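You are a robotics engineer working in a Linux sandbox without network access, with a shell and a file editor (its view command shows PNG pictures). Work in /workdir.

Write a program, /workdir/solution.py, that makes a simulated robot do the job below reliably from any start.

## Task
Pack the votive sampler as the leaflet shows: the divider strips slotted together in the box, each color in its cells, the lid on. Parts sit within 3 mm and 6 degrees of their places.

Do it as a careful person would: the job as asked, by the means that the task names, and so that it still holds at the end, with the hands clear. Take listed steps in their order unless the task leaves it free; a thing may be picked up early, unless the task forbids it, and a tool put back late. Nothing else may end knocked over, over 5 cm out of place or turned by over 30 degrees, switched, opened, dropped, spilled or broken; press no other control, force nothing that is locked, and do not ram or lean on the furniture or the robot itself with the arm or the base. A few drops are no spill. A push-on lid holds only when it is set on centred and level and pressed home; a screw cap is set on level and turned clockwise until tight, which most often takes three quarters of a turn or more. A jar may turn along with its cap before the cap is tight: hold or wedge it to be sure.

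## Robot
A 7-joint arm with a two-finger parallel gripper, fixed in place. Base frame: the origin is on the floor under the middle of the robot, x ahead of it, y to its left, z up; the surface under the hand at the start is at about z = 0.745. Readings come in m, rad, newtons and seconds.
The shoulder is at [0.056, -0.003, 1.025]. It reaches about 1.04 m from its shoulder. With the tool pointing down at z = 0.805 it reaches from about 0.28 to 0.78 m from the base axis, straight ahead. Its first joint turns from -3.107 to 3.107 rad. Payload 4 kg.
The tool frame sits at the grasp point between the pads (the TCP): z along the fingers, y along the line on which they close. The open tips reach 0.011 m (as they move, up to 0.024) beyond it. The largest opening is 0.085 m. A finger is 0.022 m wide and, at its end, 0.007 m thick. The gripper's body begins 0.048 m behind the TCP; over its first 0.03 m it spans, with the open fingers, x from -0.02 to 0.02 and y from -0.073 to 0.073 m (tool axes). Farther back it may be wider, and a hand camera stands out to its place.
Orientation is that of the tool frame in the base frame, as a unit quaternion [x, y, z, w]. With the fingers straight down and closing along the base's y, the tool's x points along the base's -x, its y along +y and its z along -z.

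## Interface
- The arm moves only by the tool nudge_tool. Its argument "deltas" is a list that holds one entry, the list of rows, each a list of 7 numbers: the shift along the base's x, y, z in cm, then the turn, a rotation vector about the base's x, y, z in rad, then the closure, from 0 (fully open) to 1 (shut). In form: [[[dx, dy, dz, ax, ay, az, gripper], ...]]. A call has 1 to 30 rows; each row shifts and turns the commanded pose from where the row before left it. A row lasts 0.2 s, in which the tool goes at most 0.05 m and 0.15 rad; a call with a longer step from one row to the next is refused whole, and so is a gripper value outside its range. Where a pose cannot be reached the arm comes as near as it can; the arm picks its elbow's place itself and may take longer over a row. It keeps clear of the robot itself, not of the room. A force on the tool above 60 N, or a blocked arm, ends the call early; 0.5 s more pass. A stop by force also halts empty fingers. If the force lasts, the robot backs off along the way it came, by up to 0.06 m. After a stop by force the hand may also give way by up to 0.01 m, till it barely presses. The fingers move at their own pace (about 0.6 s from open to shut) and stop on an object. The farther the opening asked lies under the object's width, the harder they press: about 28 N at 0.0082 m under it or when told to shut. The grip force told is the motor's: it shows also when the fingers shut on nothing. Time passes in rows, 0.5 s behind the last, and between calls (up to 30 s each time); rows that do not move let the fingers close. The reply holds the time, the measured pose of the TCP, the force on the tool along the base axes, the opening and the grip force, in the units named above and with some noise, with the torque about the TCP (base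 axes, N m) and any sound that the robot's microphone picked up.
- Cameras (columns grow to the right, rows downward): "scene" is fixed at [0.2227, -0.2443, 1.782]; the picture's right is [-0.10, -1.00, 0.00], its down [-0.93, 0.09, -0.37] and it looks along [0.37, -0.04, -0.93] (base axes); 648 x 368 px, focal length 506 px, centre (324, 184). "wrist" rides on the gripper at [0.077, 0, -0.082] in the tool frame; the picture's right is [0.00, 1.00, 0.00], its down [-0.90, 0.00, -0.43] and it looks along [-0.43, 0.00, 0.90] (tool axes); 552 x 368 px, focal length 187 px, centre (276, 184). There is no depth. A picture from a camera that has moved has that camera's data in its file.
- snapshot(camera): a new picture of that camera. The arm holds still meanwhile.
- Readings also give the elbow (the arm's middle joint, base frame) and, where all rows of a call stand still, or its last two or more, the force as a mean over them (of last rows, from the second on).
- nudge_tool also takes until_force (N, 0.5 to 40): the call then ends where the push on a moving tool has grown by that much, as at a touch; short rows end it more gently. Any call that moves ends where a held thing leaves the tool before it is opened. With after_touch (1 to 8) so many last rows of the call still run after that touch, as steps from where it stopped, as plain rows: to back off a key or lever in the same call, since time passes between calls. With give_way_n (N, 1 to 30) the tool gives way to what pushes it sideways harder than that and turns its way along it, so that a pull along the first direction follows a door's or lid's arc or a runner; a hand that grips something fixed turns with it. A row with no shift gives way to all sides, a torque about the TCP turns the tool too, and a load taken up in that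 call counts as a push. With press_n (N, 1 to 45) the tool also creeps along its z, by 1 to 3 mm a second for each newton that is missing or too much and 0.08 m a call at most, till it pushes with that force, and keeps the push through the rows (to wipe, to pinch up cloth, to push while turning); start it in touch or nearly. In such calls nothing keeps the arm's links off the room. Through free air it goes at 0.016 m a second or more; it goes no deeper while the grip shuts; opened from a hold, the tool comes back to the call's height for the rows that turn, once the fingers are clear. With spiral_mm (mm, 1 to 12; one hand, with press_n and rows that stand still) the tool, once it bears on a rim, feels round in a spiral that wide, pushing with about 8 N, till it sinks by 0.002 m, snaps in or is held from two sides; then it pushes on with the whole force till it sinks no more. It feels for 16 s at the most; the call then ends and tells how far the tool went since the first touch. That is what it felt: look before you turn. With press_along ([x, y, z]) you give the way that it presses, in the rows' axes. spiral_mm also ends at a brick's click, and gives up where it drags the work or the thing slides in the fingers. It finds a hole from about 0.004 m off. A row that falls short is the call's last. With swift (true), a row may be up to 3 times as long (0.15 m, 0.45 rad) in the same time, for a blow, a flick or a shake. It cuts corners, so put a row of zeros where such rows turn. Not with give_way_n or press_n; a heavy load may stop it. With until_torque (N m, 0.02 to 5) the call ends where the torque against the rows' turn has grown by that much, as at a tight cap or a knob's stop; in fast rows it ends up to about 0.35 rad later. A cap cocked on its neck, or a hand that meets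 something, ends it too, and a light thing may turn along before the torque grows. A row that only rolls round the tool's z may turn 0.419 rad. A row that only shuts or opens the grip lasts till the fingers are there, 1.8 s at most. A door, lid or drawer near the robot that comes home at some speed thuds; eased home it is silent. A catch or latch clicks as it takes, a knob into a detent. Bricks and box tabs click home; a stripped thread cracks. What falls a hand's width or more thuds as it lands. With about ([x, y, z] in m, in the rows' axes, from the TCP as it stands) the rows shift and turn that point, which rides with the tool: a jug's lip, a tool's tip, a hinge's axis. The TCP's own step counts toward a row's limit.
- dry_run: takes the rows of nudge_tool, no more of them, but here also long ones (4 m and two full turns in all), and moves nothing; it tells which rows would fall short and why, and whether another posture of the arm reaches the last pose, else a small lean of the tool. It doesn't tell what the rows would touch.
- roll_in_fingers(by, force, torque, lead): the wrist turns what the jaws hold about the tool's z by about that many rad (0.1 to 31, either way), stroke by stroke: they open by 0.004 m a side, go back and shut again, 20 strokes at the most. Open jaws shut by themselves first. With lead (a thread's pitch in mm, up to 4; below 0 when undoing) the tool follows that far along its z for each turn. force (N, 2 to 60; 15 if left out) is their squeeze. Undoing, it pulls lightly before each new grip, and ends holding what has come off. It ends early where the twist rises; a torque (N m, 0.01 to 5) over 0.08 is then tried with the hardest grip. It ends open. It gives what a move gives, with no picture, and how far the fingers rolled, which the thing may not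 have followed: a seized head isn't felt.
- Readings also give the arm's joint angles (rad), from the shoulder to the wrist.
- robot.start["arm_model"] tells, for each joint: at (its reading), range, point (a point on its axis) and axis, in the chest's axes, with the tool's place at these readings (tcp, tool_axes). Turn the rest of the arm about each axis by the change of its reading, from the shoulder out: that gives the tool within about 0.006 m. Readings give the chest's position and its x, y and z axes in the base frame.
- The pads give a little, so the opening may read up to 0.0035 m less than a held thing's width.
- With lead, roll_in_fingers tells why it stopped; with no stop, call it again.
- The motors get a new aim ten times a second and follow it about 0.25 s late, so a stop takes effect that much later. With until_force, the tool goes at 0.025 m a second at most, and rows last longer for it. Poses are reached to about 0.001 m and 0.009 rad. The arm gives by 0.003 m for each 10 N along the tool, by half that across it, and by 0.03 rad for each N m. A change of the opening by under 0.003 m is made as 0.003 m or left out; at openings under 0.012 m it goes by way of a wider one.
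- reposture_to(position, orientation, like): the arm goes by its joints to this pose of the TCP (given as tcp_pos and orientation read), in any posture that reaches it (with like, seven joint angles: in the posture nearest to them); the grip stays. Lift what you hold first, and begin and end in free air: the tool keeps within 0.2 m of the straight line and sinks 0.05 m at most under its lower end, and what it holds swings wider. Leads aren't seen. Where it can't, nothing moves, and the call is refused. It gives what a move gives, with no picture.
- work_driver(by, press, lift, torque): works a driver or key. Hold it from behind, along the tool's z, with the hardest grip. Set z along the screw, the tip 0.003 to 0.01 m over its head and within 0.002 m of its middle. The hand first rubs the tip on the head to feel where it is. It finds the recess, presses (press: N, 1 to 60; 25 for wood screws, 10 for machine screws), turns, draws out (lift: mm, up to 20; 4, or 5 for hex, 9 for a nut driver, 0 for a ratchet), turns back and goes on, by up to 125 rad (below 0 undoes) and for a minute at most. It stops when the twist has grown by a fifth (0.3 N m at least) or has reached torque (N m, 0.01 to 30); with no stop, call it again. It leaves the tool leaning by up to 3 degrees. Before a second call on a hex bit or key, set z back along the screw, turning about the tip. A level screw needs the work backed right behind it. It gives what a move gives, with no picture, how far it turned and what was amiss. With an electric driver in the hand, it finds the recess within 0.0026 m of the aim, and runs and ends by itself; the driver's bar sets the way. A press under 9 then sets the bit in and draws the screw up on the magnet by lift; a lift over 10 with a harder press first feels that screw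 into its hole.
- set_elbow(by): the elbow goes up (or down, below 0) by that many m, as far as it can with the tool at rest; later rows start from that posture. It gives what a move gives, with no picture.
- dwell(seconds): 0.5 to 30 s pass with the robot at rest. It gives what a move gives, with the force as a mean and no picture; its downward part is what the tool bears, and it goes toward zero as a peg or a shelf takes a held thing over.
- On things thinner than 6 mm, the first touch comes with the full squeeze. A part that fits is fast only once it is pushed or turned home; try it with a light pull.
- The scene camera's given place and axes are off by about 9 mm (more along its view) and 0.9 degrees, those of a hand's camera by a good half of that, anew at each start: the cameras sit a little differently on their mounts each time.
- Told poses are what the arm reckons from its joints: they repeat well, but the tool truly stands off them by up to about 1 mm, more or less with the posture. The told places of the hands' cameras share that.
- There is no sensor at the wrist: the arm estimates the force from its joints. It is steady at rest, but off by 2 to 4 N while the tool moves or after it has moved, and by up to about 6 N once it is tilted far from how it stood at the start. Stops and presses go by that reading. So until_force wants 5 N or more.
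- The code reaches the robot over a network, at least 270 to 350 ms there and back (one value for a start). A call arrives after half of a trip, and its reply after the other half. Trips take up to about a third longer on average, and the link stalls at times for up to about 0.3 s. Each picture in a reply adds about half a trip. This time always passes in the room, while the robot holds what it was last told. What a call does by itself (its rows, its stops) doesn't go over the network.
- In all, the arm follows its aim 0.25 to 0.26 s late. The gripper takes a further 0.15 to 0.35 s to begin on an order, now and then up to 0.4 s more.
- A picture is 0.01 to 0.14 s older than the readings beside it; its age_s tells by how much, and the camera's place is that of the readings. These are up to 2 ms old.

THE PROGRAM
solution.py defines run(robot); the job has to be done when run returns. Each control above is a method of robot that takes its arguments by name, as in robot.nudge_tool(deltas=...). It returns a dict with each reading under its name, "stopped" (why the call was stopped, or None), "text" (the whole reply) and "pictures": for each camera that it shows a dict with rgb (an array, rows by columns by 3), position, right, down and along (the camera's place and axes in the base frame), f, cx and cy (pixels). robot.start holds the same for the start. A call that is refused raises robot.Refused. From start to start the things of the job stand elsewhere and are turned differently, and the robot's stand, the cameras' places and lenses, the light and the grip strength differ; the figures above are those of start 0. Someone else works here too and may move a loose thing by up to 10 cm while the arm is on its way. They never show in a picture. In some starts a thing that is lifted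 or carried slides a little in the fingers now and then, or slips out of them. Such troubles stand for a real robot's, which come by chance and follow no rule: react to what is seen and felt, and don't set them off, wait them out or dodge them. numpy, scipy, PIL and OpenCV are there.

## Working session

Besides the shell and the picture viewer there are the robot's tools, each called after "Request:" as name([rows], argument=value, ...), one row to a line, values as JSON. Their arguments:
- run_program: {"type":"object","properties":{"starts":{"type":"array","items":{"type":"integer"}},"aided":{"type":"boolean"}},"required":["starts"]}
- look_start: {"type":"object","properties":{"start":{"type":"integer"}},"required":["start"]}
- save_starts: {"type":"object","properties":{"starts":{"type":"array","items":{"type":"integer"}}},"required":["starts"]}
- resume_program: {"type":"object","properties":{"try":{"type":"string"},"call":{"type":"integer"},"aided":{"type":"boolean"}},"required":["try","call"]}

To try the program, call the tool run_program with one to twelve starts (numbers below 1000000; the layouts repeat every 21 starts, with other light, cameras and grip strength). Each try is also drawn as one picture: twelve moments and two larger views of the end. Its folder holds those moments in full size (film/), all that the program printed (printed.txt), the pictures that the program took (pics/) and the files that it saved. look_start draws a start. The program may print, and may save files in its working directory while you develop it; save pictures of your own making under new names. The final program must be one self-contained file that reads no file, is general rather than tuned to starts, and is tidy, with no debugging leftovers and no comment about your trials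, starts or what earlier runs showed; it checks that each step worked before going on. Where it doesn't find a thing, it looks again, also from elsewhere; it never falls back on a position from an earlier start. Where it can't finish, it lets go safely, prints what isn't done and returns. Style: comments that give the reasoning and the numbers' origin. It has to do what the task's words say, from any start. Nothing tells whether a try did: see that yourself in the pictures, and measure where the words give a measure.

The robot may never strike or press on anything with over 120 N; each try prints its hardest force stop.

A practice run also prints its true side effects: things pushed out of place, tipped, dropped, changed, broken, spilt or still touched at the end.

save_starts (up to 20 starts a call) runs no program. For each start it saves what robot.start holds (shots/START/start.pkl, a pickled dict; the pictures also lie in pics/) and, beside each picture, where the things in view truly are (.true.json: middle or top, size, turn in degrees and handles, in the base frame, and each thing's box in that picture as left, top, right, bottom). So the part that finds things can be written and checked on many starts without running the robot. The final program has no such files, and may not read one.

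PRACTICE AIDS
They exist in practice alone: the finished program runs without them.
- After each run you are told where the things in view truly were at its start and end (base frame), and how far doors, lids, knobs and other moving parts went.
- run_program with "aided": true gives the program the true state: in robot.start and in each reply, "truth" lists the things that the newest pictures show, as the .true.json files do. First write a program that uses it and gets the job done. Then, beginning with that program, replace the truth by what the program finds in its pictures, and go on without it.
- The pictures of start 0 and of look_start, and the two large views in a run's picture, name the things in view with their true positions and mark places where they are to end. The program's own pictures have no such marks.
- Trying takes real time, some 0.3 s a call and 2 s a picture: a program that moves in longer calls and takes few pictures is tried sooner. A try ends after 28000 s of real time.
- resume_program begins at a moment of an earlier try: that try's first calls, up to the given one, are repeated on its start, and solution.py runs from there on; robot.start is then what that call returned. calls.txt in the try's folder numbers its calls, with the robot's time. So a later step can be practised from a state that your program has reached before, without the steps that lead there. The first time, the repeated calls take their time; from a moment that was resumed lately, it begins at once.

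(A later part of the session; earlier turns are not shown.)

```bash
cd /workdir && cat src/c_view* src/d_box* src/e_strip*
```

```text
# ---------------------------------------------------------------- pictures

# The colours in the room, as log(red / green) and log(blue / green) after white
# balance. These ratios hardly change with the shading.
COLOURS = {"pink": (0.33, 0.06), "purple": (0.17, 0.42), "green": (-0.23, -0.31),
           "mat": (-0.33, 0.0), "lid": (-0.46, -0.26), "ribbon": (0.2, -0.64),
           "brown": (0.2, -0.35), "cream": (0.06, -0.13), "white": (0.0, 0.0), "label": (0.62, -0.07)}


class Camera:
    """What is learned about the wrist camera in this start."""

    def __init__(self):
        self.mount = np.eye(4)      # its true seat, seen from its told one
        self.gains = np.ones(3)     # undo its colour cast


class View:
    """A wrist picture with the pose that it was taken from."""

    def __init__(self, picture, tcp, gap, camera):
        self.raw = np.asarray(picture["rgb"], np.float32)
        axes = np.column_stack([picture["right"], picture["down"], picture["along"]])
        self.told = pose(picture["position"], Rotation.from_matrix(axes).as_matrix())
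        self.f = picture["f"]
        self.centre = np.array([picture["cx"], picture["cy"]]) - 0.5    # pixel middles lie at whole numbers
        self.tcp, self.gap, self.camera = tcp, gap, camera
        self.cache = {}

    @property
    def pose(self):
        return self.told @ self.camera.mount

    @property
    def eye(self):
        return self.pose[:3, 3]

    def project(self, points, mount=None):
        T = self.pose if mount is None else self.told @ mount
        local = (np.asarray(points, float) - T[:3, 3]) @ T[:3, :3]
        return local[..., :2] / np.maximum(local[..., 2:], 5 * MM) * self.f + self.centre

    def on_level(self, uv, z):
        """Where the rays through these pixels meet the height z."""
        uv = (np.asarray(uv, float) - self.centre) / self.f
        rays = np.concatenate([uv, np.ones_like(uv[..., :1])], -1) @ self.pose[:3, :3].T
        return self.eye + rays * (z - self.eye[2]) / np.minimum(rays[..., 2:], -0.05)

    def kept(self, name, make):
        """A derived image, made once for each state of the camera's calibration."""
        key = (name, self.camera.mount.tobytes(), self.camera.gains.tobytes())
        if key not in self.cache:
            self.cache[key] = make()
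        return self.cache[key]

    @property
    def rgb(self):
        """White-balanced, with the grain smoothed."""
        return self.kept("rgb", lambda: cv2.GaussianBlur(self.raw * self.camera.gains.astype(np.float32), (0, 0), 0.6))

    @property
    def clear(self):
        """1 where the gripper does not cover the picture."""
        def make():
            covered = np.zeros(self.raw.shape[:2], np.uint8)
            palm = (20 * MM, np.array([(y, z) for y in (-45 * MM, 45 * MM) for z in (-48 * MM, -78 * MM)]))
            for width, outline in gripper_parts(self.gap) + [palm]:
                corners = [(x, y, z) for x in (-width, width) for y, z in outline]
                uv = self.project(apply(self.tcp, corners))
                cv2.fillConvexPoly(covered, cv2.convexHull(uv.round().astype(np.int32)), 1)
            covered[[0, -1], :] = covered[:, [0, -1]] = 1
            return np.float32(1 - cv2.dilate(covered, np.ones((7, 7), np.uint8)))
        return self.kept("clear", make)

    def sees(self, uv):
        return sample(self.clear, uv) > 0.99

    def mask(self, *names):
        """1 where the nearest of the known colours is one of these."""
        def labels():
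            logs = np.log(self.rgb + 4)
            chroma = logs[..., None, ::2] - logs[..., None, 1:2]
            return ((chroma - np.float32(list(COLOURS.values()))) ** 2).sum(-1).argmin(-1)
        wanted = np.isin(list(COLOURS), names)
        return self.kept(names, lambda: np.float32(wanted[self.kept("labels", labels)] * self.clear))

    def from_above(self, image, grid, z):
        """An image resampled on a grid of base x, y at the height z."""
        return sample(image, self.project(np.dstack([grid, np.full(grid.shape[:2], z)])))


def sample(image, uv):
    """Bilinear samples of an image; zero outside it."""
    rows = np.float32(uv if uv.ndim == 3 else uv.reshape(1, -1, 2)).clip(-9, 9999)
    values = cv2.remap(image, rows, None, cv2.INTER_LINEAR) if uv.size else np.zeros(0)
    return values.reshape(uv.shape[:-1] + image.shape[2:])


def floor_grid(middle, half, step):
    """Base x, y on a square grid."""
    n = int(half / step)
    return middle[:2] + step * np.stack(np.mgrid[-n:n + 1, -n:n + 1], -1)


def balance(view):
    """The grey table is the commonest bright thing in an overview: make it neutral."""
    pixels = view.raw[view.clear > 0]
    light = pixels.sum(1)
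    low, high = np.percentile(light, [60, 90])
    view.camera.gains = 150 / np.median(pixels[(light >= low) & (light <= high)], axis=0)


# ----------------------------------------------------------- fitting models

LEVEL = (20 * MM, 20 * MM, 0, 0, 0, 0.2)                # the freedom of a thing that stands flat (m, rad)
LOOSE = (20 * MM, 20 * MM, 10 * MM, 0.1, 0.1, 0.2)      # and of one that may lean


def straight_edge(view, T, start, end, out, count):
    """Points along a model's edge, and its normals in the picture."""
    points = np.linspace(start, end, count)
    uv = view.project(apply(T, points))
    normal = unit(view.project(apply(T, points + 0.01 * (end - start))) - uv)[:, ::-1] * [1, -1]
    side = np.sum((view.project(apply(T, points + MM * out)) - uv) * normal, 1)
    return points, normal * np.where(side < 0, -1, 1)[:, None]


def silhouette(view, T, corners):
    """Points about 3 px apart on the outline of a convex model, and its normals in the picture."""
    uv = view.project(apply(T, corners))
    a = cv2.convexHull(np.float32(uv), returnPoints=False)[:, 0]
    b = np.roll(a, -1)
    length = np.linalg.norm(uv[b] - uv[a], axis=1)
    counts = np.clip(np.round(length / 3), 1, 60).astype(int)
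    share = np.concatenate([(np.arange(n) + 0.5) / n for n in counts])[:, None]
    a, b = np.repeat(a, counts), np.repeat(b, counts)
    return corners[a] + share * (corners[b] - corners[a]), unit(uv[b] - uv[a])[:, ::-1] * [1, -1]


class Marks:
    """The edges found in one view near a model's points: where, within `reach`
    pixels along the normals, the colours of `mask` end. No edge is expected
    beside the colours named in `hidden`; with `by_hue`, changes of shade do not count."""

    def __init__(self, view, T, points, normal, mask, reach, hidden=(), by_hue=False):
        uv = view.project(apply(T, points))
        steps = np.arange(-reach - 2, reach + 2.01, 0.25)
        line = uv[:, None] + steps[:, None] * normal[:, None]
        along = normal[:, None, ::-1] * [1, -1]
        rgb, inside = (sum(sample(image, line + k * along) for k in (-0.7, 0, 0.7)) / 3 for image in (view.rgb, mask))
        rgb = 300 * rgb / (rgb.sum(2, keepdims=True) + 10) if by_hue else rgb
        steps = steps[8:-8]
        ends = np.clip(inside[:, :-16] - inside[:, 16:], 0, 1)
        contrast = np.linalg.norm(rgb[:, 5:-11] - rgb[:, 11:-5], axis=2) * (ends > 0.3)
        best = (contrast * ends / (1 + (steps / reach) ** 2)).argmax(1)
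        # The centroid of the contrast's peak places the edge to a fraction of a pixel.
        peak = contrast * (np.abs(np.arange(len(steps)) - best[:, None]) <= 5)
        weight = np.clip(peak - 0.7 * peak.max(1, keepdims=True), 0, None)
        found = uv + (weight @ steps / (weight.sum(1) + 1e-9))[:, None] * normal
        in_sight = view.sees(uv - 2 * normal) & view.sees(uv + 2 * normal)
        if hidden:
            in_sight &= sample(view.mask(*hidden), uv + 4 * normal) < 0.5
        good = in_sight & view.sees(found + 2 * normal) & (peak.max(1) > 5) & (np.abs(steps[best]) < reach)
        self.view, self.expected = view, in_sight.sum()
        self.points, self.found, self.normal = points[good], found[good], normal[good]

    def errors(self, T, mount=None):
        return np.sum((self.view.project(apply(T, self.points), mount) - self.found) * self.normal, 1)


def solve(errors, v, give, scale):
    """Robust Gauss-Newton from `v`. `give` is how far from zero each unknown may
    plausibly lie (0 holds it), `scale` the error at which trust halves."""
    free = np.flatnonzero(give)
    prior = (0.5 / np.asarray(give)[free]) ** 2
    v = np.array(v, float)
    for _ in range(5):
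        e = errors(v)
        J = np.column_stack([(errors(v + 1e-6 * step) - e) / 1e-6 for step in np.eye(len(v))[free]])
        w = 1 / (1 + (e / scale) ** 2)
        v[free] -= np.linalg.solve(J.T @ (w[:, None] * J) + np.diag(prior), J.T @ (w * e) + prior * v[free])
    return v


def fit(views, T, find_marks, give, reaches, axes=np.eye(3)):
    """Move the pose T, by shifts and turns about `axes`, onto the edges in the views.

    Returns it with the share of the edges in sight that then fit."""
    frame = pose(T[:3, 3], axes)
    local = inv(frame) @ T

    def errors(v):
        # Blur widens a thing on all sides alike: that is the seventh unknown, in pixels.
        moved = frame @ twist(v) @ local
        return np.concatenate([m.errors(moved) for m in marks]) + v[6]

    v = np.zeros(7)
    for reach in reaches:
        marks = [m for view in views for m in find_marks(view, T, reach)]
        if sum(len(m.points) for m in marks) < 8:
            return T, 0.0
        v = solve(errors, v, [*give, 0.1], 0.25 * reach)
        T = frame @ twist(v) @ local
    return T, np.sum(np.abs(errors(v)) < 1.2) / sum(m.expected for m in marks)


# --------------------------------------------------------------------- box

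SIDES = [(turn("z", 90 * k)[:, 0], turn("z", 90 * k)[:, 1]) for k in range(4)]    # (outward, along)


def spot_box(view, near, within):
    """A rough pose of the box within a distance of a point, with a score: a pale square frame
    ringed by dark mat. In plain view it scores 0.7 or more, and other things up to 0.55."""
    step = 2 * MM
    grid = floor_grid(near, within + 0.12, step)
    pale = view.from_above(view.mask("cream", "white") - view.mask("mat"), grid, RIM_Z)
    offsets = floor_grid(np.zeros(2), 0.12, step)
    best = (-1.0, None)
    for yaw in range(-45, 45, 3):
        beyond = np.abs(offsets @ turn("z", yaw)[:2, :2]).max(-1) - BOX_OUT
        # The ring keeps off the rim, which blur widens by up to 3 mm.
        rim, ring = (beyond > -5 * MM) & (beyond < 0), (beyond > 3 * MM) & (beyond < 10 * MM)
        score = cv2.filter2D(pale, -1, rim / rim.sum() - ring / ring.sum(), borderType=cv2.BORDER_CONSTANT) / 2
        score[np.linalg.norm(grid - near[:2], axis=2) > within] = 0
        at = np.unravel_index(score.argmax(), score.shape)
        if score[at] > best[0]:
            best = (score[at], pose([*grid[at], RIM_Z], turn("z", yaw)))
    return best


def first_sight(view):
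    """spot_box() before the calibration. The camera's seat is least certain along
    its view, which changes the box's size in the picture: leave it where that fits best."""
    finds = []
    for offset in range(-30, 31, 10):
        view.camera.mount = pose([0, 0, offset * MM])
        finds.append((*spot_box(view, view.eye, 0.3), view.camera.mount))
    score, box, view.camera.mount = max(finds, key=lambda find: find[0])
    return score, box


def rim_marks(view, box, reach):
    """The outline of the box's rim against the mat, which has far less red."""
    eye = apply(inv(box), view.eye)
    for out, along in SIDES:
        slope = (BOX_TOP - eye @ out) / eye[2]
        if slope > 0.02:            # else the wall is seen from outside
            # Seen steeply, the chamfer's foot makes the outline, else the flat's edge.
            steep = slope * RIM_BEVEL < BOX_OUT - BOX_TOP
            edge = BOX_OUT * out - RIM_BEVEL * UP if steep else BOX_TOP * out
            points, normal = straight_edge(view, box, edge - 68 * MM * along, edge + 68 * MM * along, out, 35)
            yield Marks(view, box, points, normal, view.rgb[..., 0] / 80, reach, ("white", *LEAFLET[0]) * (reach < 8))


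def box_marks(view, box, reach):
    """The rim's outline, and its inner edge against the shade in the box, which shows from any side."""
    yield from rim_marks(view, box, reach)
    for out, along in SIDES:
        edge = straight_edge(view, box, BOX_IN * out - 68 * MM * along, BOX_IN * out + 68 * MM * along, -out, 35)
        yield Marks(view, box, *edge, view.rgb[..., 0] / 60, reach, LEAFLET[0])


def calibrate(views, box):
    """Fit the box's pose and the camera's seat to views from several sides; None if they do not fit."""
    camera = views[0].camera

    def unpack(v):
        return box @ twist(v), camera.mount @ twist(v[7:])

    def errors(v):
        moved, mount = unpack(v)
        return np.concatenate([m.errors(moved, mount) for m in marks]) + v[6]

    for reach in (16, 10, 5, 3, 2, 2):
        marks = [m for view in views for m in (rim_marks if reach > 5 else box_marks)(view, box, reach)]
        if sum(len(m.points) for m in marks) < 50 * len(views):
            return None
        v = solve(errors, np.zeros(13), [0.02, 0.02, 0.01, 0, 0, 0.1, 0.2] + [0.005] * 3 + [0.01] * 3, 0.15 * reach)
        share = np.mean(np.abs(errors(v)) < 0.7)
        box, camera.mount = unpack(v)
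    return box if share > 0.7 else None


# ------------------------------------------------------------------ strips

# A strip's frame lies in the middle of its upper edge, with x along it.
STRIP = np.array([(x, y, z) for x in (-STRIP_HALF, STRIP_HALF)
                  for y in (-STRIP_THICK / 2, STRIP_THICK / 2) for z in (0, -STRIP_HIGH)])
# The corners are bevelled. The hand's camera, over the +x end, sees the full length
# there, and at the other end the shorter upper edge.
STRIP_ENDS = {1: 72.7 * MM, -1: 71 * MM}


def strip_marks(view, strip, reach):
    """A strip's outline against the mat."""
    yield Marks(view, strip, *silhouette(view, strip, STRIP), 1 - view.mask("mat"), reach)


def divider_marks(colour, view, strip, reach):
    """The far side of a strip's upper edge, against the floor of the box, which is less red or less bright."""
    away = -np.sign(apply(inv(strip), view.eye)[1]) * np.array([0, 1, 0])
    ends = [STRIP_THICK / 2 * away + [x, 0, 0] for x in (-60 * MM, 60 * MM)]
    mask = view.mask("brown") if colour == "brown" else view.rgb[..., 2] / 60
    yield Marks(view, strip, *straight_edge(view, strip, *ends, away, 40), mask, reach, by_hue=colour == "brown")


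def strip_colour(view, strip):
    line = view.project(apply(strip, np.linspace([-60 * MM, 0, 0], [60 * MM, 0, 0], 40)))
    red, _, blue = np.median(sample(view.rgb, line[view.sees(line)]), axis=0)
    return "brown" if red > 1.2 * blue else "white"


def find_strips(view, box):
    """The strips that stand on the mat, as (colour, pose).

    A strip's upper edge is a line of its length with mat beyond both of its
    ends and along the side that faces away from the camera."""
    step, z = 2 * MM, box[2, 3] + BOARD + STRIP_HIGH
    grid = floor_grid(box[:2, 3], 0.36, step)
    mat, other = (view.from_above(image, grid, z) for image in (view.mask("mat"), view.clear - view.mask("mat")))
    offsets = floor_grid(np.zeros(2), STRIP_HALF + 12 * MM, step)
    best, yaws = np.zeros_like(mat), np.zeros_like(mat)

    def mean(image, along, across):
        local = offsets @ axes
        region = (local[..., 0] > along[0]) & (local[..., 0] < along[1]) & (np.abs(local[..., 1] - across) < 1.6 * MM)
        return cv2.filter2D(image, -1, np.float32(region / region.sum()), borderType=cv2.BORDER_CONSTANT)

    length, beyond = np.array([-1, 1]) * STRIP_HALF, STRIP_HALF + np.array([4, 11]) * MM
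    for yaw in bearing(box[:3, 0]) + np.arange(-90, 90, 3):
        axes = turn("z", yaw)[:2, :2]
        far_side = np.where((grid - view.eye[:2]) @ axes[:, 1] > 0, mean(mat, length, 6 * MM), mean(mat, length, -6 * MM))
        score = mean(other, length, 0) * far_side * mean(mat, beyond, 0) * mean(mat, -beyond[::-1], 0)
        yaws[score > best] = yaw
        best = np.maximum(best, score)
    best[np.abs((grid - box[:2, 3]) @ box[:2, :2]).max(-1) < BOX_OUT + 15 * MM] = 0
    found = []
    while best.max() > 0.45:
        at = np.unravel_index(best.argmax(), best.shape)
        rough = pose([*grid[at], z], turn("z", yaws[at]))
        strip, share = fit([view], rough, strip_marks, LEVEL, (4, 2, 2))
        if share > 0.55:
            found.append((strip_colour(view, strip), strip))
        local = np.abs((grid - grid[at]) @ rough[:2, :2])
        best[(local[..., 0] < STRIP_HALF) & (local[..., 1] < 20 * MM)] = 0
    return found


def strip_end(view, strip, side, reach):
    """How far along its x the strip's end on `side` (+1 or -1) lies off the
    model's, seen from within the strip's plane; None if there is no such end."""
    step = 0.25 * MM
    along = STRIP_ENDS[side] + np.arange(-reach - 3 * MM, reach + 3 * MM, step)
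    across = np.arange(-22, 23) * step
    points = np.stack(np.meshgrid(side * along, across, [0.0], indexing="ij"), -1)[:, :, 0]
    image = cv2.blur(sample(view.rgb, view.project(apply(strip, points))), (5, 5))
    # The colour must change on the strip's line, and a ridge must end there; an edge
    # of the background runs across the flanks as well. The fingers' play is 1.5 mm.
    line, flanks = image[:, 16:29], (image[:, 3:16], image[:, 29:42])
    ridge = np.minimum(*(np.linalg.norm(line - flank, axis=2) for flank in flanks))
    change = np.linalg.norm(line[16:] - line[:-16], axis=2)
    score = np.minimum(change, ridge[:-16] - ridge[16:])
    row, column = np.unravel_index(score.argmax(), score.shape)
    if score[row, column] < 12:
        return None
    slope = np.linalg.norm(line[10:-6, column] - line[6:-10, column], axis=1) * (np.abs(np.arange(len(score)) - row) <= 7)
    weight = np.clip(slope - 0.7 * slope.max(), 0, None)
    return side * (weight @ along[8:-8] / weight.sum() - STRIP_ENDS[side])
```

```bash
cd /workdir && cat src/f_votive* src/g_lid* src/h_site* src/i_scene* src/j_plan*
```

```text
# ----------------------------------------------------------------- votives

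# A votive's frame lies in the middle of its wax, with z toward the wick. Its foot has a 2 mm bevel.
HALF_HIGH = VOTIVE_HIGH / 2
RING = np.array([turn("z", angle)[:, 0] for angle in range(0, 360, 10)])
VOTIVE = np.vstack([radius * RING + z * UP for radius, z in
                    ((R_FOOT - 2 * MM, -HALF_HIGH), (R_FOOT, 2 * MM - HALF_HIGH), (R_TOP, HALF_HIGH))])
R_MIDDLE = (R_FOOT + R_TOP) / 2


class Votive:
    def __init__(self, colour, T, in_cell=False):
        self.colour, self.pose, self.in_cell = colour, T, in_cell

    @property
    def middle(self):
        return self.pose[:3, 3]

    @property
    def lying(self):
        return bool(45 < lean(self.pose[:3, 2]) < 135)

    def marks(self, view, T, reach):
        """Its outline; in a cell, the neighbours may hide all but the top."""
        points, normal = silhouette(view, T, VOTIVE)
        shows = points @ T[2, :3] > (HALF_HIGH - 4 * MM if self.in_cell else -1)
        yield Marks(view, T, points[shows], normal[shows], view.mask(self.colour), reach)

    def outline(self, view):
        """Its picture, as a mask."""
        image = np.zeros(view.raw.shape[:2], np.uint8)
        corners = view.project(apply(self.pose, VOTIVE)).clip(-999, 1999)
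        return cv2.fillConvexPoly(image, cv2.convexHull(corners.round().astype(np.int32)), 1)

    def in_sight(self, view):
        """The share of it that is neither behind the gripper nor outside the picture."""
        return view.sees(view.project(apply(self.pose, VOTIVE))).mean()

    def is_gone(self, view):
        """Whether the view shows its place without it."""
        inside = self.outline(view) * view.clear
        return self.in_sight(view) > 0.7 and (inside * view.mask(self.colour)).sum() < 0.25 * inside.sum()

    def distance_field(self):
        wax = cylinder(self.pose, R_TOP, -HALF_HIGH, HALF_HIGH)
        wick = cylinder(self.pose, MM, 0, HALF_HIGH + WICK)
        return lambda points: np.minimum(wax(points), wick(points))

    def wick_contrast(self, view):
        """How strongly a speck stands out of the wax on the end that faces the camera."""
        end = np.sign(apply(inv(self.pose), view.eye)[2]) * UP
        near = np.array([(HALF_HIGH + h) * end + r * RING for h in np.arange(0, WICK, MM) for r in np.arange(0, 3 * MM, MM / 2)])
        wax = np.float32(cv2.medianBlur(np.uint8(view.rgb.clip(0, 255)), 7))
        specks = np.linalg.norm(view.rgb - wax, axis=2) / (np.linalg.norm(wax, axis=2) + 100)
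        return sample(specks, view.project(apply(self.pose, near))).max()


def fit_votive(views, colour, middle, rests):
    """The votive that explains the views best, and how well. `middle` is a point on the
    first view's ray to it; `rests` lists how it may rest there: (height, lying, in a cell)."""
    view, closely = views[0], len(views) > 1
    size = view.f * R_MIDDLE / np.linalg.norm(middle - view.eye)        # its radius in pixels
    reaches = (0.6 * size, 0.3 * size + 1, 3, 2)
    best, options = (None, -1.0), []
    for z, lying, in_cell in rests:
        start = view.on_level(view.project(middle), z + (R_MIDDLE if lying else HALF_HIGH))
        # Lying, it leans by its taper.
        for angles in [(yaw, 88.6) for yaw in range(0, 360, 45)] if lying else [(0, 0), (0, 180)][:1 + closely]:
            votive = Votive(colour, pose(start, turn("ZY", angles)), in_cell)
            votive.pose, share = fit(views, votive.pose, votive.marks, (*LEVEL[:5], 0.5 * lying), reaches)
            # Two views also tell whether it is propped up on something; slight leans are only noise.
            if closely:
                tip = 0 if in_cell else 0.2
                propped, better = fit(views, votive.pose, votive.marks, (*LOOSE[:3], tip, tip, 0.5 * lying), reaches)
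                if better > share + 0.1:
                    votive.pose, share = propped, better - 0.05
            # Standing is the likelier, where both would fit.
            options.append((votive, share - 0.05 * votive.lying))
        best = max(options, key=lambda option: option[1])
        if best[1] > 0.88:
            break
    if not closely or best[0] is None:
        return best
    # Which end is which? A wick's contrast is 0.085 or more; that of the camera's grain stays under 0.04.
    wick = max(best[0].wick_contrast(view) for view in views[best[0].lying:]) - 0.06
    alike = [(votive, share) for votive, share in options if abs(votive.pose[:3, 2] @ best[0].pose[:3, 2]) > 0.9]
    return max(alike, key=lambda option: option[1] + 4 * wick * (apply(inv(option[0].pose), views[-1].eye)[2] > 0))


def find_votives(view, rests_at, known=()):
    """The votives in a view besides the known ones: blobs of their colours and width."""
    found = []
    for colour in LEAFLET[0]:
        mask = cv2.medianBlur(np.uint8(view.mask(colour)), 3)
        for votive in known:
            mask[cv2.dilate(votive.outline(view), np.ones((5, 5), np.uint8)) * (votive.colour == colour) > 0] = 0
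        for _ in range(8):
            depth = cv2.distanceTransform(mask, cv2.DIST_L2, 5)
            if depth.max() < 4:
                break
            # The middle of the ridge that runs through the deepest pixel.
            _, ridges = cv2.connectedComponents(np.uint8(depth > 0.8 * depth.max()))
            uv = np.argwhere(ridges == ridges.flat[depth.argmax()]).mean(0)[::-1]
            middle = view.on_level(uv, RIM_Z + BOARD + HALF_HIGH)
            radius = depth.max() / view.f * apply(inv(view.pose), middle)[2]
            cv2.circle(mask, uv.round().astype(int), int(1.3 * depth.max()) + 1, 0, -1)
            if radius > 0.5 * R_MIDDLE and np.linalg.norm(middle - view.eye) < 0.55:
                votive, share = fit_votive([view], colour, middle, rests_at(middle))
                if share > 0.5 and all(np.linalg.norm(votive.middle - v.middle) > 1.5 * R_FOOT for v in (*known, *found)):
                    found.append(votive)
                    mask[cv2.dilate(votive.outline(view), np.ones((3, 3), np.uint8)) > 0] = 0
    return found


# --------------------------------------------------------------------- lid

# The lid's frame lies in the middle of its top, under the knob.
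LID = np.array([(x, y, z) for x in (-LID_HALF, LID_HALF) for y in (-LID_HALF, LID_HALF) for z in (0, -LID_HIGH)])
SKIRT = np.array([LID_HALF * (out + s * along) - LID_HIGH * UP for out, along in SIDES for s in np.linspace(-1, 1, 12)])


def lid_marks(view, lid, reach):
    """The lid's outline, and the edges of its window and of its ribbon cross, which looks brown in the shade."""
    yield Marks(view, lid, *silhouette(view, lid, LID), view.mask("lid", "ribbon"), reach)
    for out, along in SIDES:
        for side in (along, -along):
            edge = straight_edge(view, lid, RIBBON_HALF * side + 25 * MM * out, RIBBON_HALF * side + 76 * MM * out, side, 12)
            yield Marks(view, lid, *edge, view.mask("ribbon", "brown"), reach)
            edge = straight_edge(view, lid, WINDOW_HALF * out + 12 * MM * side, WINDOW_HALF * out + 62 * MM * side, -out, 12)
            yield Marks(view, lid, *edge, view.mask("lid"), min(reach, 6))


def find_lid(view, site):
    """The lid's pose, from its ribbon cross; None if the view does not show it."""
    step = 3 * MM
    grid = floor_grid(view.eye, 0.39, step)
    offsets = floor_grid(np.zeros(2), 0.09, step)
    # It stands on the mat or the table, unless it has been dropped on the box.
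    for z in site.board_z + LID_HIGH + np.array([0, 25, 50]) * MM:
        ribbon = view.from_above(view.mask("ribbon"), grid, z)
        best = (0.0, None)
        for yaw in range(-45, 45, 5):
            local = np.sort(np.abs(offsets @ turn("z", yaw)[:2, :2]), -1)
            arms = (local[..., 1] > 20 * MM) & (local[..., 1] < LID_HALF)
            cross, beside = arms & (local[..., 0] < RIBBON_HALF), arms & (local[..., 0] > 2 * RIBBON_HALF)
            score = cv2.filter2D(ribbon, -1, cross / cross.sum() - beside / beside.sum(), borderType=cv2.BORDER_CONSTANT)
            at = np.unravel_index(score.argmax(), score.shape)
            if score[at] > best[0]:
                best = (score[at], pose([*grid[at], z], turn("z", yaw)))
        if best[0] > 0.25 and site.holds(best[1][:3, 3]):
            lid, share = fit([view], best[1], lid_marks, LOOSE, (14, 10, 6, 3, 2, 2))
            if share > 0.65:
                return lid
    return None

# ------------------------------------------------------------ the workplace

def cuboid(T, half):
    """The distance field of a cuboid, negative inside."""
    to_local = inv(T)

    def distance(points):
        q = np.abs(apply(to_local, points)) - half
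        return np.linalg.norm(np.maximum(q, 0), axis=-1) + np.minimum(q.max(-1), 0)
    return distance


def cylinder(T, radius, low, high):
    """The distance field of a cylinder on the z axis of T."""
    to_local = inv(T)

    def distance(points):
        local = apply(to_local, points)
        q = np.stack([np.hypot(local[..., 0], local[..., 1]) - radius,
                      np.maximum(low - local[..., 2], local[..., 2] - high)], -1)
        return np.linalg.norm(np.maximum(q, 0), axis=-1) + np.minimum(q.max(-1), 0)
    return distance


class Site:
    """What stays put: the table, the packing board with its mat, and the leaflet,
    cartons and walls behind and beside it."""

    def __init__(self, views, box):
        self.board_z, self.table_z = box[2, 3] + BOARD, box[2, 3] + TABLE
        # The board is the rectangle round the mat, seen in whichever views show it.
        grid = floor_grid(box[:2, 3], 0.55, 2 * MM)
        mat = np.uint8(sum(view.from_above(view.mask("mat"), grid, self.board_z) for view in views) > 0.9)
        mat = cv2.morphologyEx(mat, cv2.MORPH_OPEN, np.ones((7, 7), np.uint8))
        _, parts, stats, _ = cv2.connectedComponentsWithStats(cv2.dilate(mat, np.ones((9, 9), np.uint8)))
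        local = (grid[(parts == 1 + stats[1:, 4].argmax()) & (mat > 0)] - box[:2, 3]) @ box[:2, :2]
        low, high = np.percentile(local, [0.2, 99.8], axis=0)
        self.half = (high - low) / 2
        self.frame = box @ pose([*(low + high) / 2, BOARD])
        back = self.half[0]
        # The leaflet, 0.42 m wide, stands 13 mm behind the board and leans back by 30 degrees.
        leaflet = self.frame @ pose([back + 13 * MM, 0, TABLE - BOARD], turn("y", 30))
        self.fixed = [
            cuboid(self.frame @ pose([0, 0, -0.5 + TABLE - BOARD]), [2, 2, 0.5]),
            cuboid(self.frame @ pose([0, 0, -0.1]), [*self.half, 0.1]),
            cuboid(leaflet @ pose([0.1, 0, 0]), [0.1, 0.22, 0.32]),
            # The cartons begin 0.11 m behind the board, the walls 0.14 m beside it.
            cuboid(self.frame @ pose([back + 0.61, 0, 0]), [0.5, 2, 2]),
            *(cuboid(self.frame @ pose([0, side * (self.half[1] + 0.64), 0]), [2, 0.5, 2]) for side in (1, -1))]

    def inset(self, point):
        """How far inside the board's outline a point lies."""
        return (self.half - np.abs(apply(inv(self.frame), point)[:2])).min()

    def ground(self, point):
        return self.board_z if self.inset(point) > 0 else self.table_z

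    def holds(self, point):
        """Whether a thing may lie there: in front of the leaflet, the cartons and the walls."""
        return self.inset(point) > -0.3 and min(distance(point) for distance in self.fixed[2:]) > 10 * MM


class Scene:
    """Where everything is believed to be."""

    def __init__(self, views, box):
        self.site, self.box = Site(views, box), box
        self.strips = []            # (colour, pose) of those outside the box
        self.rack = []              # distance fields of the blocks in which they stood
        self.votives = []           # those not packed yet
        self.packed = {}            # by cell, which is (row from the back, column from the left)
        self.lid = None

    def in_box(self, point, margin=0.0):
        return np.abs(apply(inv(self.box), point)[:2]).max() < BOX_OUT + margin

    def cell_pose(self, cell):
        return self.box @ pose([(1 - cell[0]) * PITCH, (1 - cell[1]) * PITCH, FLOOR + HALF_HIGH])

    def rests_at(self, point):
        """How a votive may rest near a point: (height, lying, in a cell)."""
        rim, rests = self.box[2, 3], []
        if self.in_box(point, 10 * MM):
            top = rim + FLOOR + STRIP_HIGH
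            rests += [(rim + FLOOR, False, True), (top, False, False), (top, True, False)]
        if self.site.holds(point) and not self.in_box(point):
            rests += [(self.site.ground(point), lying, False) for lying in (False, True)]
        return rests

    def notice(self, view):
        """Bring the loose votives up to date with a view."""
        self.votives = [votive for votive in self.votives if not votive.is_gone(view)]
        for new in find_votives(view, self.rests_at, list(self.packed.values())):
            others = [old for old in self.votives if np.linalg.norm(old.middle - new.middle) > 30 * MM]
            well_seen = new.in_sight(view) > 0.9 and np.linalg.norm(new.middle - view.eye) < 0.38
            if well_seen or len(others) == len(self.votives):
                self.votives = others + [new]

    def obstacles(self, without=None):
        fields = self.site.fixed + self.rack + [cuboid(self.box @ pose([0, 0, BOARD / 2]), [LID_HALF, LID_HALF, -BOARD / 2])]
        fields += [votive.distance_field() for votive in (*self.votives, *self.packed.values()) if votive is not without]
        fields += [cuboid(T @ pose([0, 0, -STRIP_HIGH / 2]), [STRIP_HALF, STRIP_THICK / 2, STRIP_HIGH / 2])
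                   for _, T in self.strips if T is not without]
        if self.lid is not None and self.lid is not without:
            fields += [cuboid(self.lid @ pose([0, 0, -LID_HIGH / 2]), [LID_HALF, LID_HALF, LID_HIGH / 2]),
                       cylinder(self.lid, KNOB_R, 0, KNOB_HIGH)]
        return fields

    def free_spots(self, without):
        """Places on the mat where a votive can be put down, the handiest first."""
        obstacles = self.obstacles(without)[2:]
        spots = floor_grid(self.box[:2, 3], 0.36, 0.03).reshape(-1, 2)
        spots = np.column_stack([spots, np.full(len(spots), self.site.board_z)])
        room = np.min([distance(spots + 5 * MM * UP) for distance in obstacles], axis=0)
        # The arm is at its freest about 0.52 m from the shoulder.
        cost = (np.abs(np.linalg.norm((spots - SHOULDER)[:, :2], axis=1) - 0.52) - np.minimum(room, 0.08)
                + 0.3 * np.linalg.norm(spots - without.middle, axis=1))
        return [spots[k] for k in np.argsort(cost) if room[k] > 42 * MM and self.site.inset(spots[k]) > 40 * MM]


def clearance(T, shape, obstacles):
    """The least distance between a shape of balls at the pose T and the obstacles."""
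    points = apply(T, shape[:, :3])
    return min((distance(points) - shape[:, 3]).min() for distance in obstacles)


def awkwardness(T):
    """Degrees by which the hand is turned from straight down with the camera outward."""
    heading, tilt, roll = hand_angles(T)
    return 0.15 * abs(heading - outward(T[:3, 3])) + abs(tilt) + 3 * abs(roll)


# ---------------------------------------------------------------- planning

RELEASE_PLAY, REACH_PLAYS = 7 * MM, (18 * MM, 10 * MM)      # by how much the fingers are opened wider than a votive
KNOB_GAP = 45 * MM
LID_SEAT = (FLOOR + LID_HIGH) * UP      # the lid comes to rest on a ledge, level with the box's floor
HOVER = 35 * MM * UP
TIGHT = 1.2 * MM                        # the least room for the fingers; the cells leave them 3 mm at best


def grip_pose(tilt, depth, past):
    """The tool's pose in a votive's frame: tilted from its axis, with the fingertips' lowest
    corner `depth` under its top and their middle `past` its axis."""
    R = hand(0, tilt)
    on_axis = HALF_HIGH - depth - past * R[2, 2] + 11 * MM * abs(R[2, 0])
    return pose(on_axis * UP + (past - tip_reach(2 * R_TOP)) * R[:, 2], R)


# A packed votive stands 17 mm over the rim, where the fingers must stay:
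# the shallow grip lets it down the last 3 mm between the opening pads.
INTO_CELL = [grip_pose(tilt, 19 * MM, 6 * MM) for tilt in (0, 7, -7, 14, 21, 28)]
OUT_OF_CELL = [grip_pose(tilt, 14 * MM, 6 * MM) for tilt in (0, 7, -7)]
TO_STAND = [grip_pose(tilt, 30 * MM, 6 * MM) for tilt in (0, 15, -15, 30, 40)]
# A lying votive is raised by a quarter turn of the hand, within its tilts of -43 to 67 degrees. From the
# side, the tips go well past the axis where there is room, lest a short slide take it out of the pads.
TO_RAISE = [grip_pose(tilt, 33 * MM, 11 * MM) for tilt in (60, -35, 65, -30, -42, 52)]
TO_LAY = [grip_pose(side * (90 + tilt), 33 * MM, past * MM)
          for past in (11, 4) for tilt in (0, 15, -15, 30, -30, 40, -40) for side in (1, -1)]
# One that has rolled up against something is taken by its ends, with the tips 4 mm short of the wick, or off its middle.
TO_LAY += [pose([-4 * MM - tip_reach(VOTIVE_HIGH), 0, 0], turn("YZ", [90, angle])) for angle in (90, -90)]
TO_LAY += [grip_pose(tilt, depth * MM, 4 * MM) for depth in (21, 47) for tilt in (90, -90)]


def width_in(grip):
    """A votive's width between the pads."""
    return VOTIVE_HIGH if abs(grip[2, 1]) > 0.5 else 2 * R_TOP


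def spun(T, angles=range(0, 360, 15)):
    """A votive's pose turned about its own axis, counting from where its y lies level."""
    axis = T[:3, 2]
    across = unit(np.cross(UP, axis)) if lean(axis) % 175 > 5 else unit(np.cross(axis, (T[:3, 3] - SHOULDER) * [1, 1, 0]))
    level = pose(T[:3, 3], np.column_stack([np.cross(across, axis), across, axis]))
    return [level @ pose(R=turn("z", angle)) for angle in angles]


def tool_fits(T, gaps, obstacles, margin):
    """Whether the hand can come down to this pose, with the fingers at these openings."""
    _, tilt, roll = hand_angles(T)
    return (-43 < tilt < 67 and abs(roll) < 20 and reachable(T) and reachable(shifted(T, HOVER), 0.5)
            and all(clearance(T, hand_shape(gap), obstacles) > margin for gap in gaps))


def find_way(scene, start, goal, shape, without=None):
    """The corners of the lowest way that is clear, so that whatever slips does not fall far; None if there is none."""
    obstacles, middle = scene.obstacles(without), pose(apply(scene.box, [-0.05, 0, 0]), hand(0, 10))
    best = (0.0, None)
    for z in min(start[2, 3], goal[2, 3]) + np.array([0, 10, 20, 30, 45, 60, 75, 90, 110, 130, 160]) * MM:
        # Far out, the arm may not rise that high.
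        rises = ([at_height(T, h) for h in np.linspace(max(z, T[2, 3]), T[2, 3], 6)] for T in (start, goal))
        first, last = (next((T for T in rise if reachable(T, 1)), rise[-1]) for rise in rises)
        for via in ([], [eased(first), eased(last)], [eased(first), at_height(middle, z), eased(last)]):
            way = [first, *via, last]
            steps = [T for A, B in zip(way, way[1:]) for T in spaced(A, B, 12 * MM, 5)]
            if all(reachable(T, 1) for T in steps):
                best = max(best, (min(clearance(T, shape, obstacles) for T in steps), way), key=lambda b: b[0])
            if best[0] > 12 * MM:
                return way
    return best[1]


def load_shape(points):
    """Points of a held thing as balls. It may slide or swing in the fingers, so it is given 18 mm more all round."""
    return np.pad(points, ((0, 0), (0, 1)), constant_values=18 * MM)


class Transfer:
    """A way to take a thing to a goal: the grasp, the opening for it, and the thing's pose in the hand."""

    def __init__(self, grasp, gap, held, goal):
        self.grasp, self.gap, self.held, self.goal = grasp, gap, held, goal


def find_grasp(T, grip, obstacles):
    """The least awkward way to take a votive at T with a grip, and the opening for it; None if there is no room."""
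    grasps = sorted((frame @ grip for frame in spun(T)), key=awkwardness)
    width = width_in(grip)
    return next(((grasp, width + play) for play, margin in zip(REACH_PLAYS, (4 * MM, TIGHT)) for grasp in grasps
                 if tool_fits(grasp, (width + play, width), obstacles, margin)), None)


def fitting_goals(grip, goals, obstacles):
    """The goals at which the hand can let go of that grip. They come in groups, of which the first is liked best."""
    return (goal for group in goals for goal in sorted(group, key=lambda goal: awkwardness(goal @ grip))
            if tool_fits(goal @ grip, (width_in(grip), width_in(grip) + RELEASE_PLAY), obstacles, TIGHT))


def plan_transfer(T, grips, goals, obstacles, wanted=lambda goal: True):
    """The first grip with which the hand fits both at the votive's pose T and at one of the goals."""
    for grip in grips:
        found = find_grasp(T, grip, obstacles)
        for goal in filter(wanted, fitting_goals(grip, goals, obstacles)) if found else []:
            return Transfer(*found, inv(grip), goal)
    return None


def plan_into_cell(scene, votive, cell):
    """Straight into the cell, with the fingers on a diagonal: that is where the neighbours leave room."""
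    goal = shifted(scene.cell_pose(cell), 3.2 * MM * UP)
    choices = [goal @ pose(R=turn("z", corner + off)) for corner in (45, -45, 135, -135) for off in (0, 6, -6)]
    grips = OUT_OF_CELL if votive.in_cell else INTO_CELL
    return plan_transfer(votive.pose, grips, [choices], scene.obstacles(votive))


def plan_aside(scene, votive):
    """Onto a free spot: standing if the hand can turn it that far, else lying so that it then can."""
    obstacles, spots = scene.obstacles(votive), scene.free_spots(votive)
    standing = [spun(pose(spot + HALF_HIGH * UP)) for spot in spots]
    transfer = plan_transfer(votive.pose, OUT_OF_CELL if votive.in_cell else TO_STAND + TO_RAISE, standing, obstacles)
    if transfer:
        return transfer
    grips = [grip for grip in TO_RAISE if next(fitting_goals(grip, standing, obstacles), None) is not None]
    lying = [[T for yaw in range(0, 360, 30) for T in spun(pose(spot + R_MIDDLE * UP, turn("ZY", [yaw, 90])), (0, 180))]
             for spot in spots[:40]]

    def can_be_raised(goal):
        """Also if it rolls round a little."""
        rolled = (pose(goal[:3, 3], turn("z", off) @ goal[:3, :3]) for off in (-10, 10))
        return all(any(find_grasp(T, grip, obstacles) for grip in grips) for T in rolled)

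    return plan_transfer(votive.pose, TO_LAY, lying, obstacles, can_be_raised)


def plan_lid(scene):
    """The least awkward way to take the lid by its knob and set it on the box, by any quarter turn."""
    lid, obstacles = scene.lid, scene.obstacles(scene.lid)
    seats = [scene.box @ pose(LID_SEAT, turn("z", 90 * quarter)) for quarter in range(4)]
    options = []
    for tilt in range(0, 50, 5):
        # The tool's axis meets the knob's 7 mm under its top, and the fingertips' lowest corner stays 2 mm over the lid.
        R = hand(0, tilt)
        past = (KNOB_HIGH - 9 * MM - 11 * MM * R[2, 0]) / -R[2, 2]
        grip = pose((KNOB_HIGH - 7 * MM) * UP + (past - tip_reach(2 * KNOB_R)) * R[:, 2], R)
        for held in (inv(pose(R=turn("z", spin)) @ grip) for spin in range(0, 360, 15)):
            grasp = lid @ inv(held)
            if tool_fits(grasp, [KNOB_GAP], obstacles, 2 * MM):
                options += [Transfer(grasp, KNOB_GAP, held, seat) for seat in seats
                            if tool_fits(seat @ inv(held), [KNOB_GAP], obstacles, 2 * MM)]
    options.sort(key=lambda t: awkwardness(t.grasp) + awkwardness(t.goal @ inv(t.held)))
    return next((t for t in options if find_way(scene, shifted(t.grasp, HOVER), shifted(t.goal, 2 * HOVER) @ inv(t.held),
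                                                load_shape(apply(t.held, SKIRT)), lid)), None)


def plan_strip(strip, obstacles):
    """A grasp near the middle of a standing strip, as deep as there is room for, and the opening for it."""
    # At a tilt of 3 degrees the camera is right over the strip's end, where sliding down does not shift it.
    for (depth, gap), tilt, x in product(((22, 18), (22, 13), (17, 13), (12, 13)), (3, 6, 10, 15, 22), (0, -8, 8)):
        grasp = strip @ pose([x * MM, 0, 0], hand(0, tilt)) @ pose([0, 0, depth * MM - tip_reach(0)])
        # The fingers, 22 mm wide, have to go into the 47 mm between the other two strips.
        if x + depth * np.sin(np.radians(tilt)) < 10 and tool_fits(grasp, [gap * MM], obstacles, 2 * MM):
            return grasp, gap * MM
    return None
```

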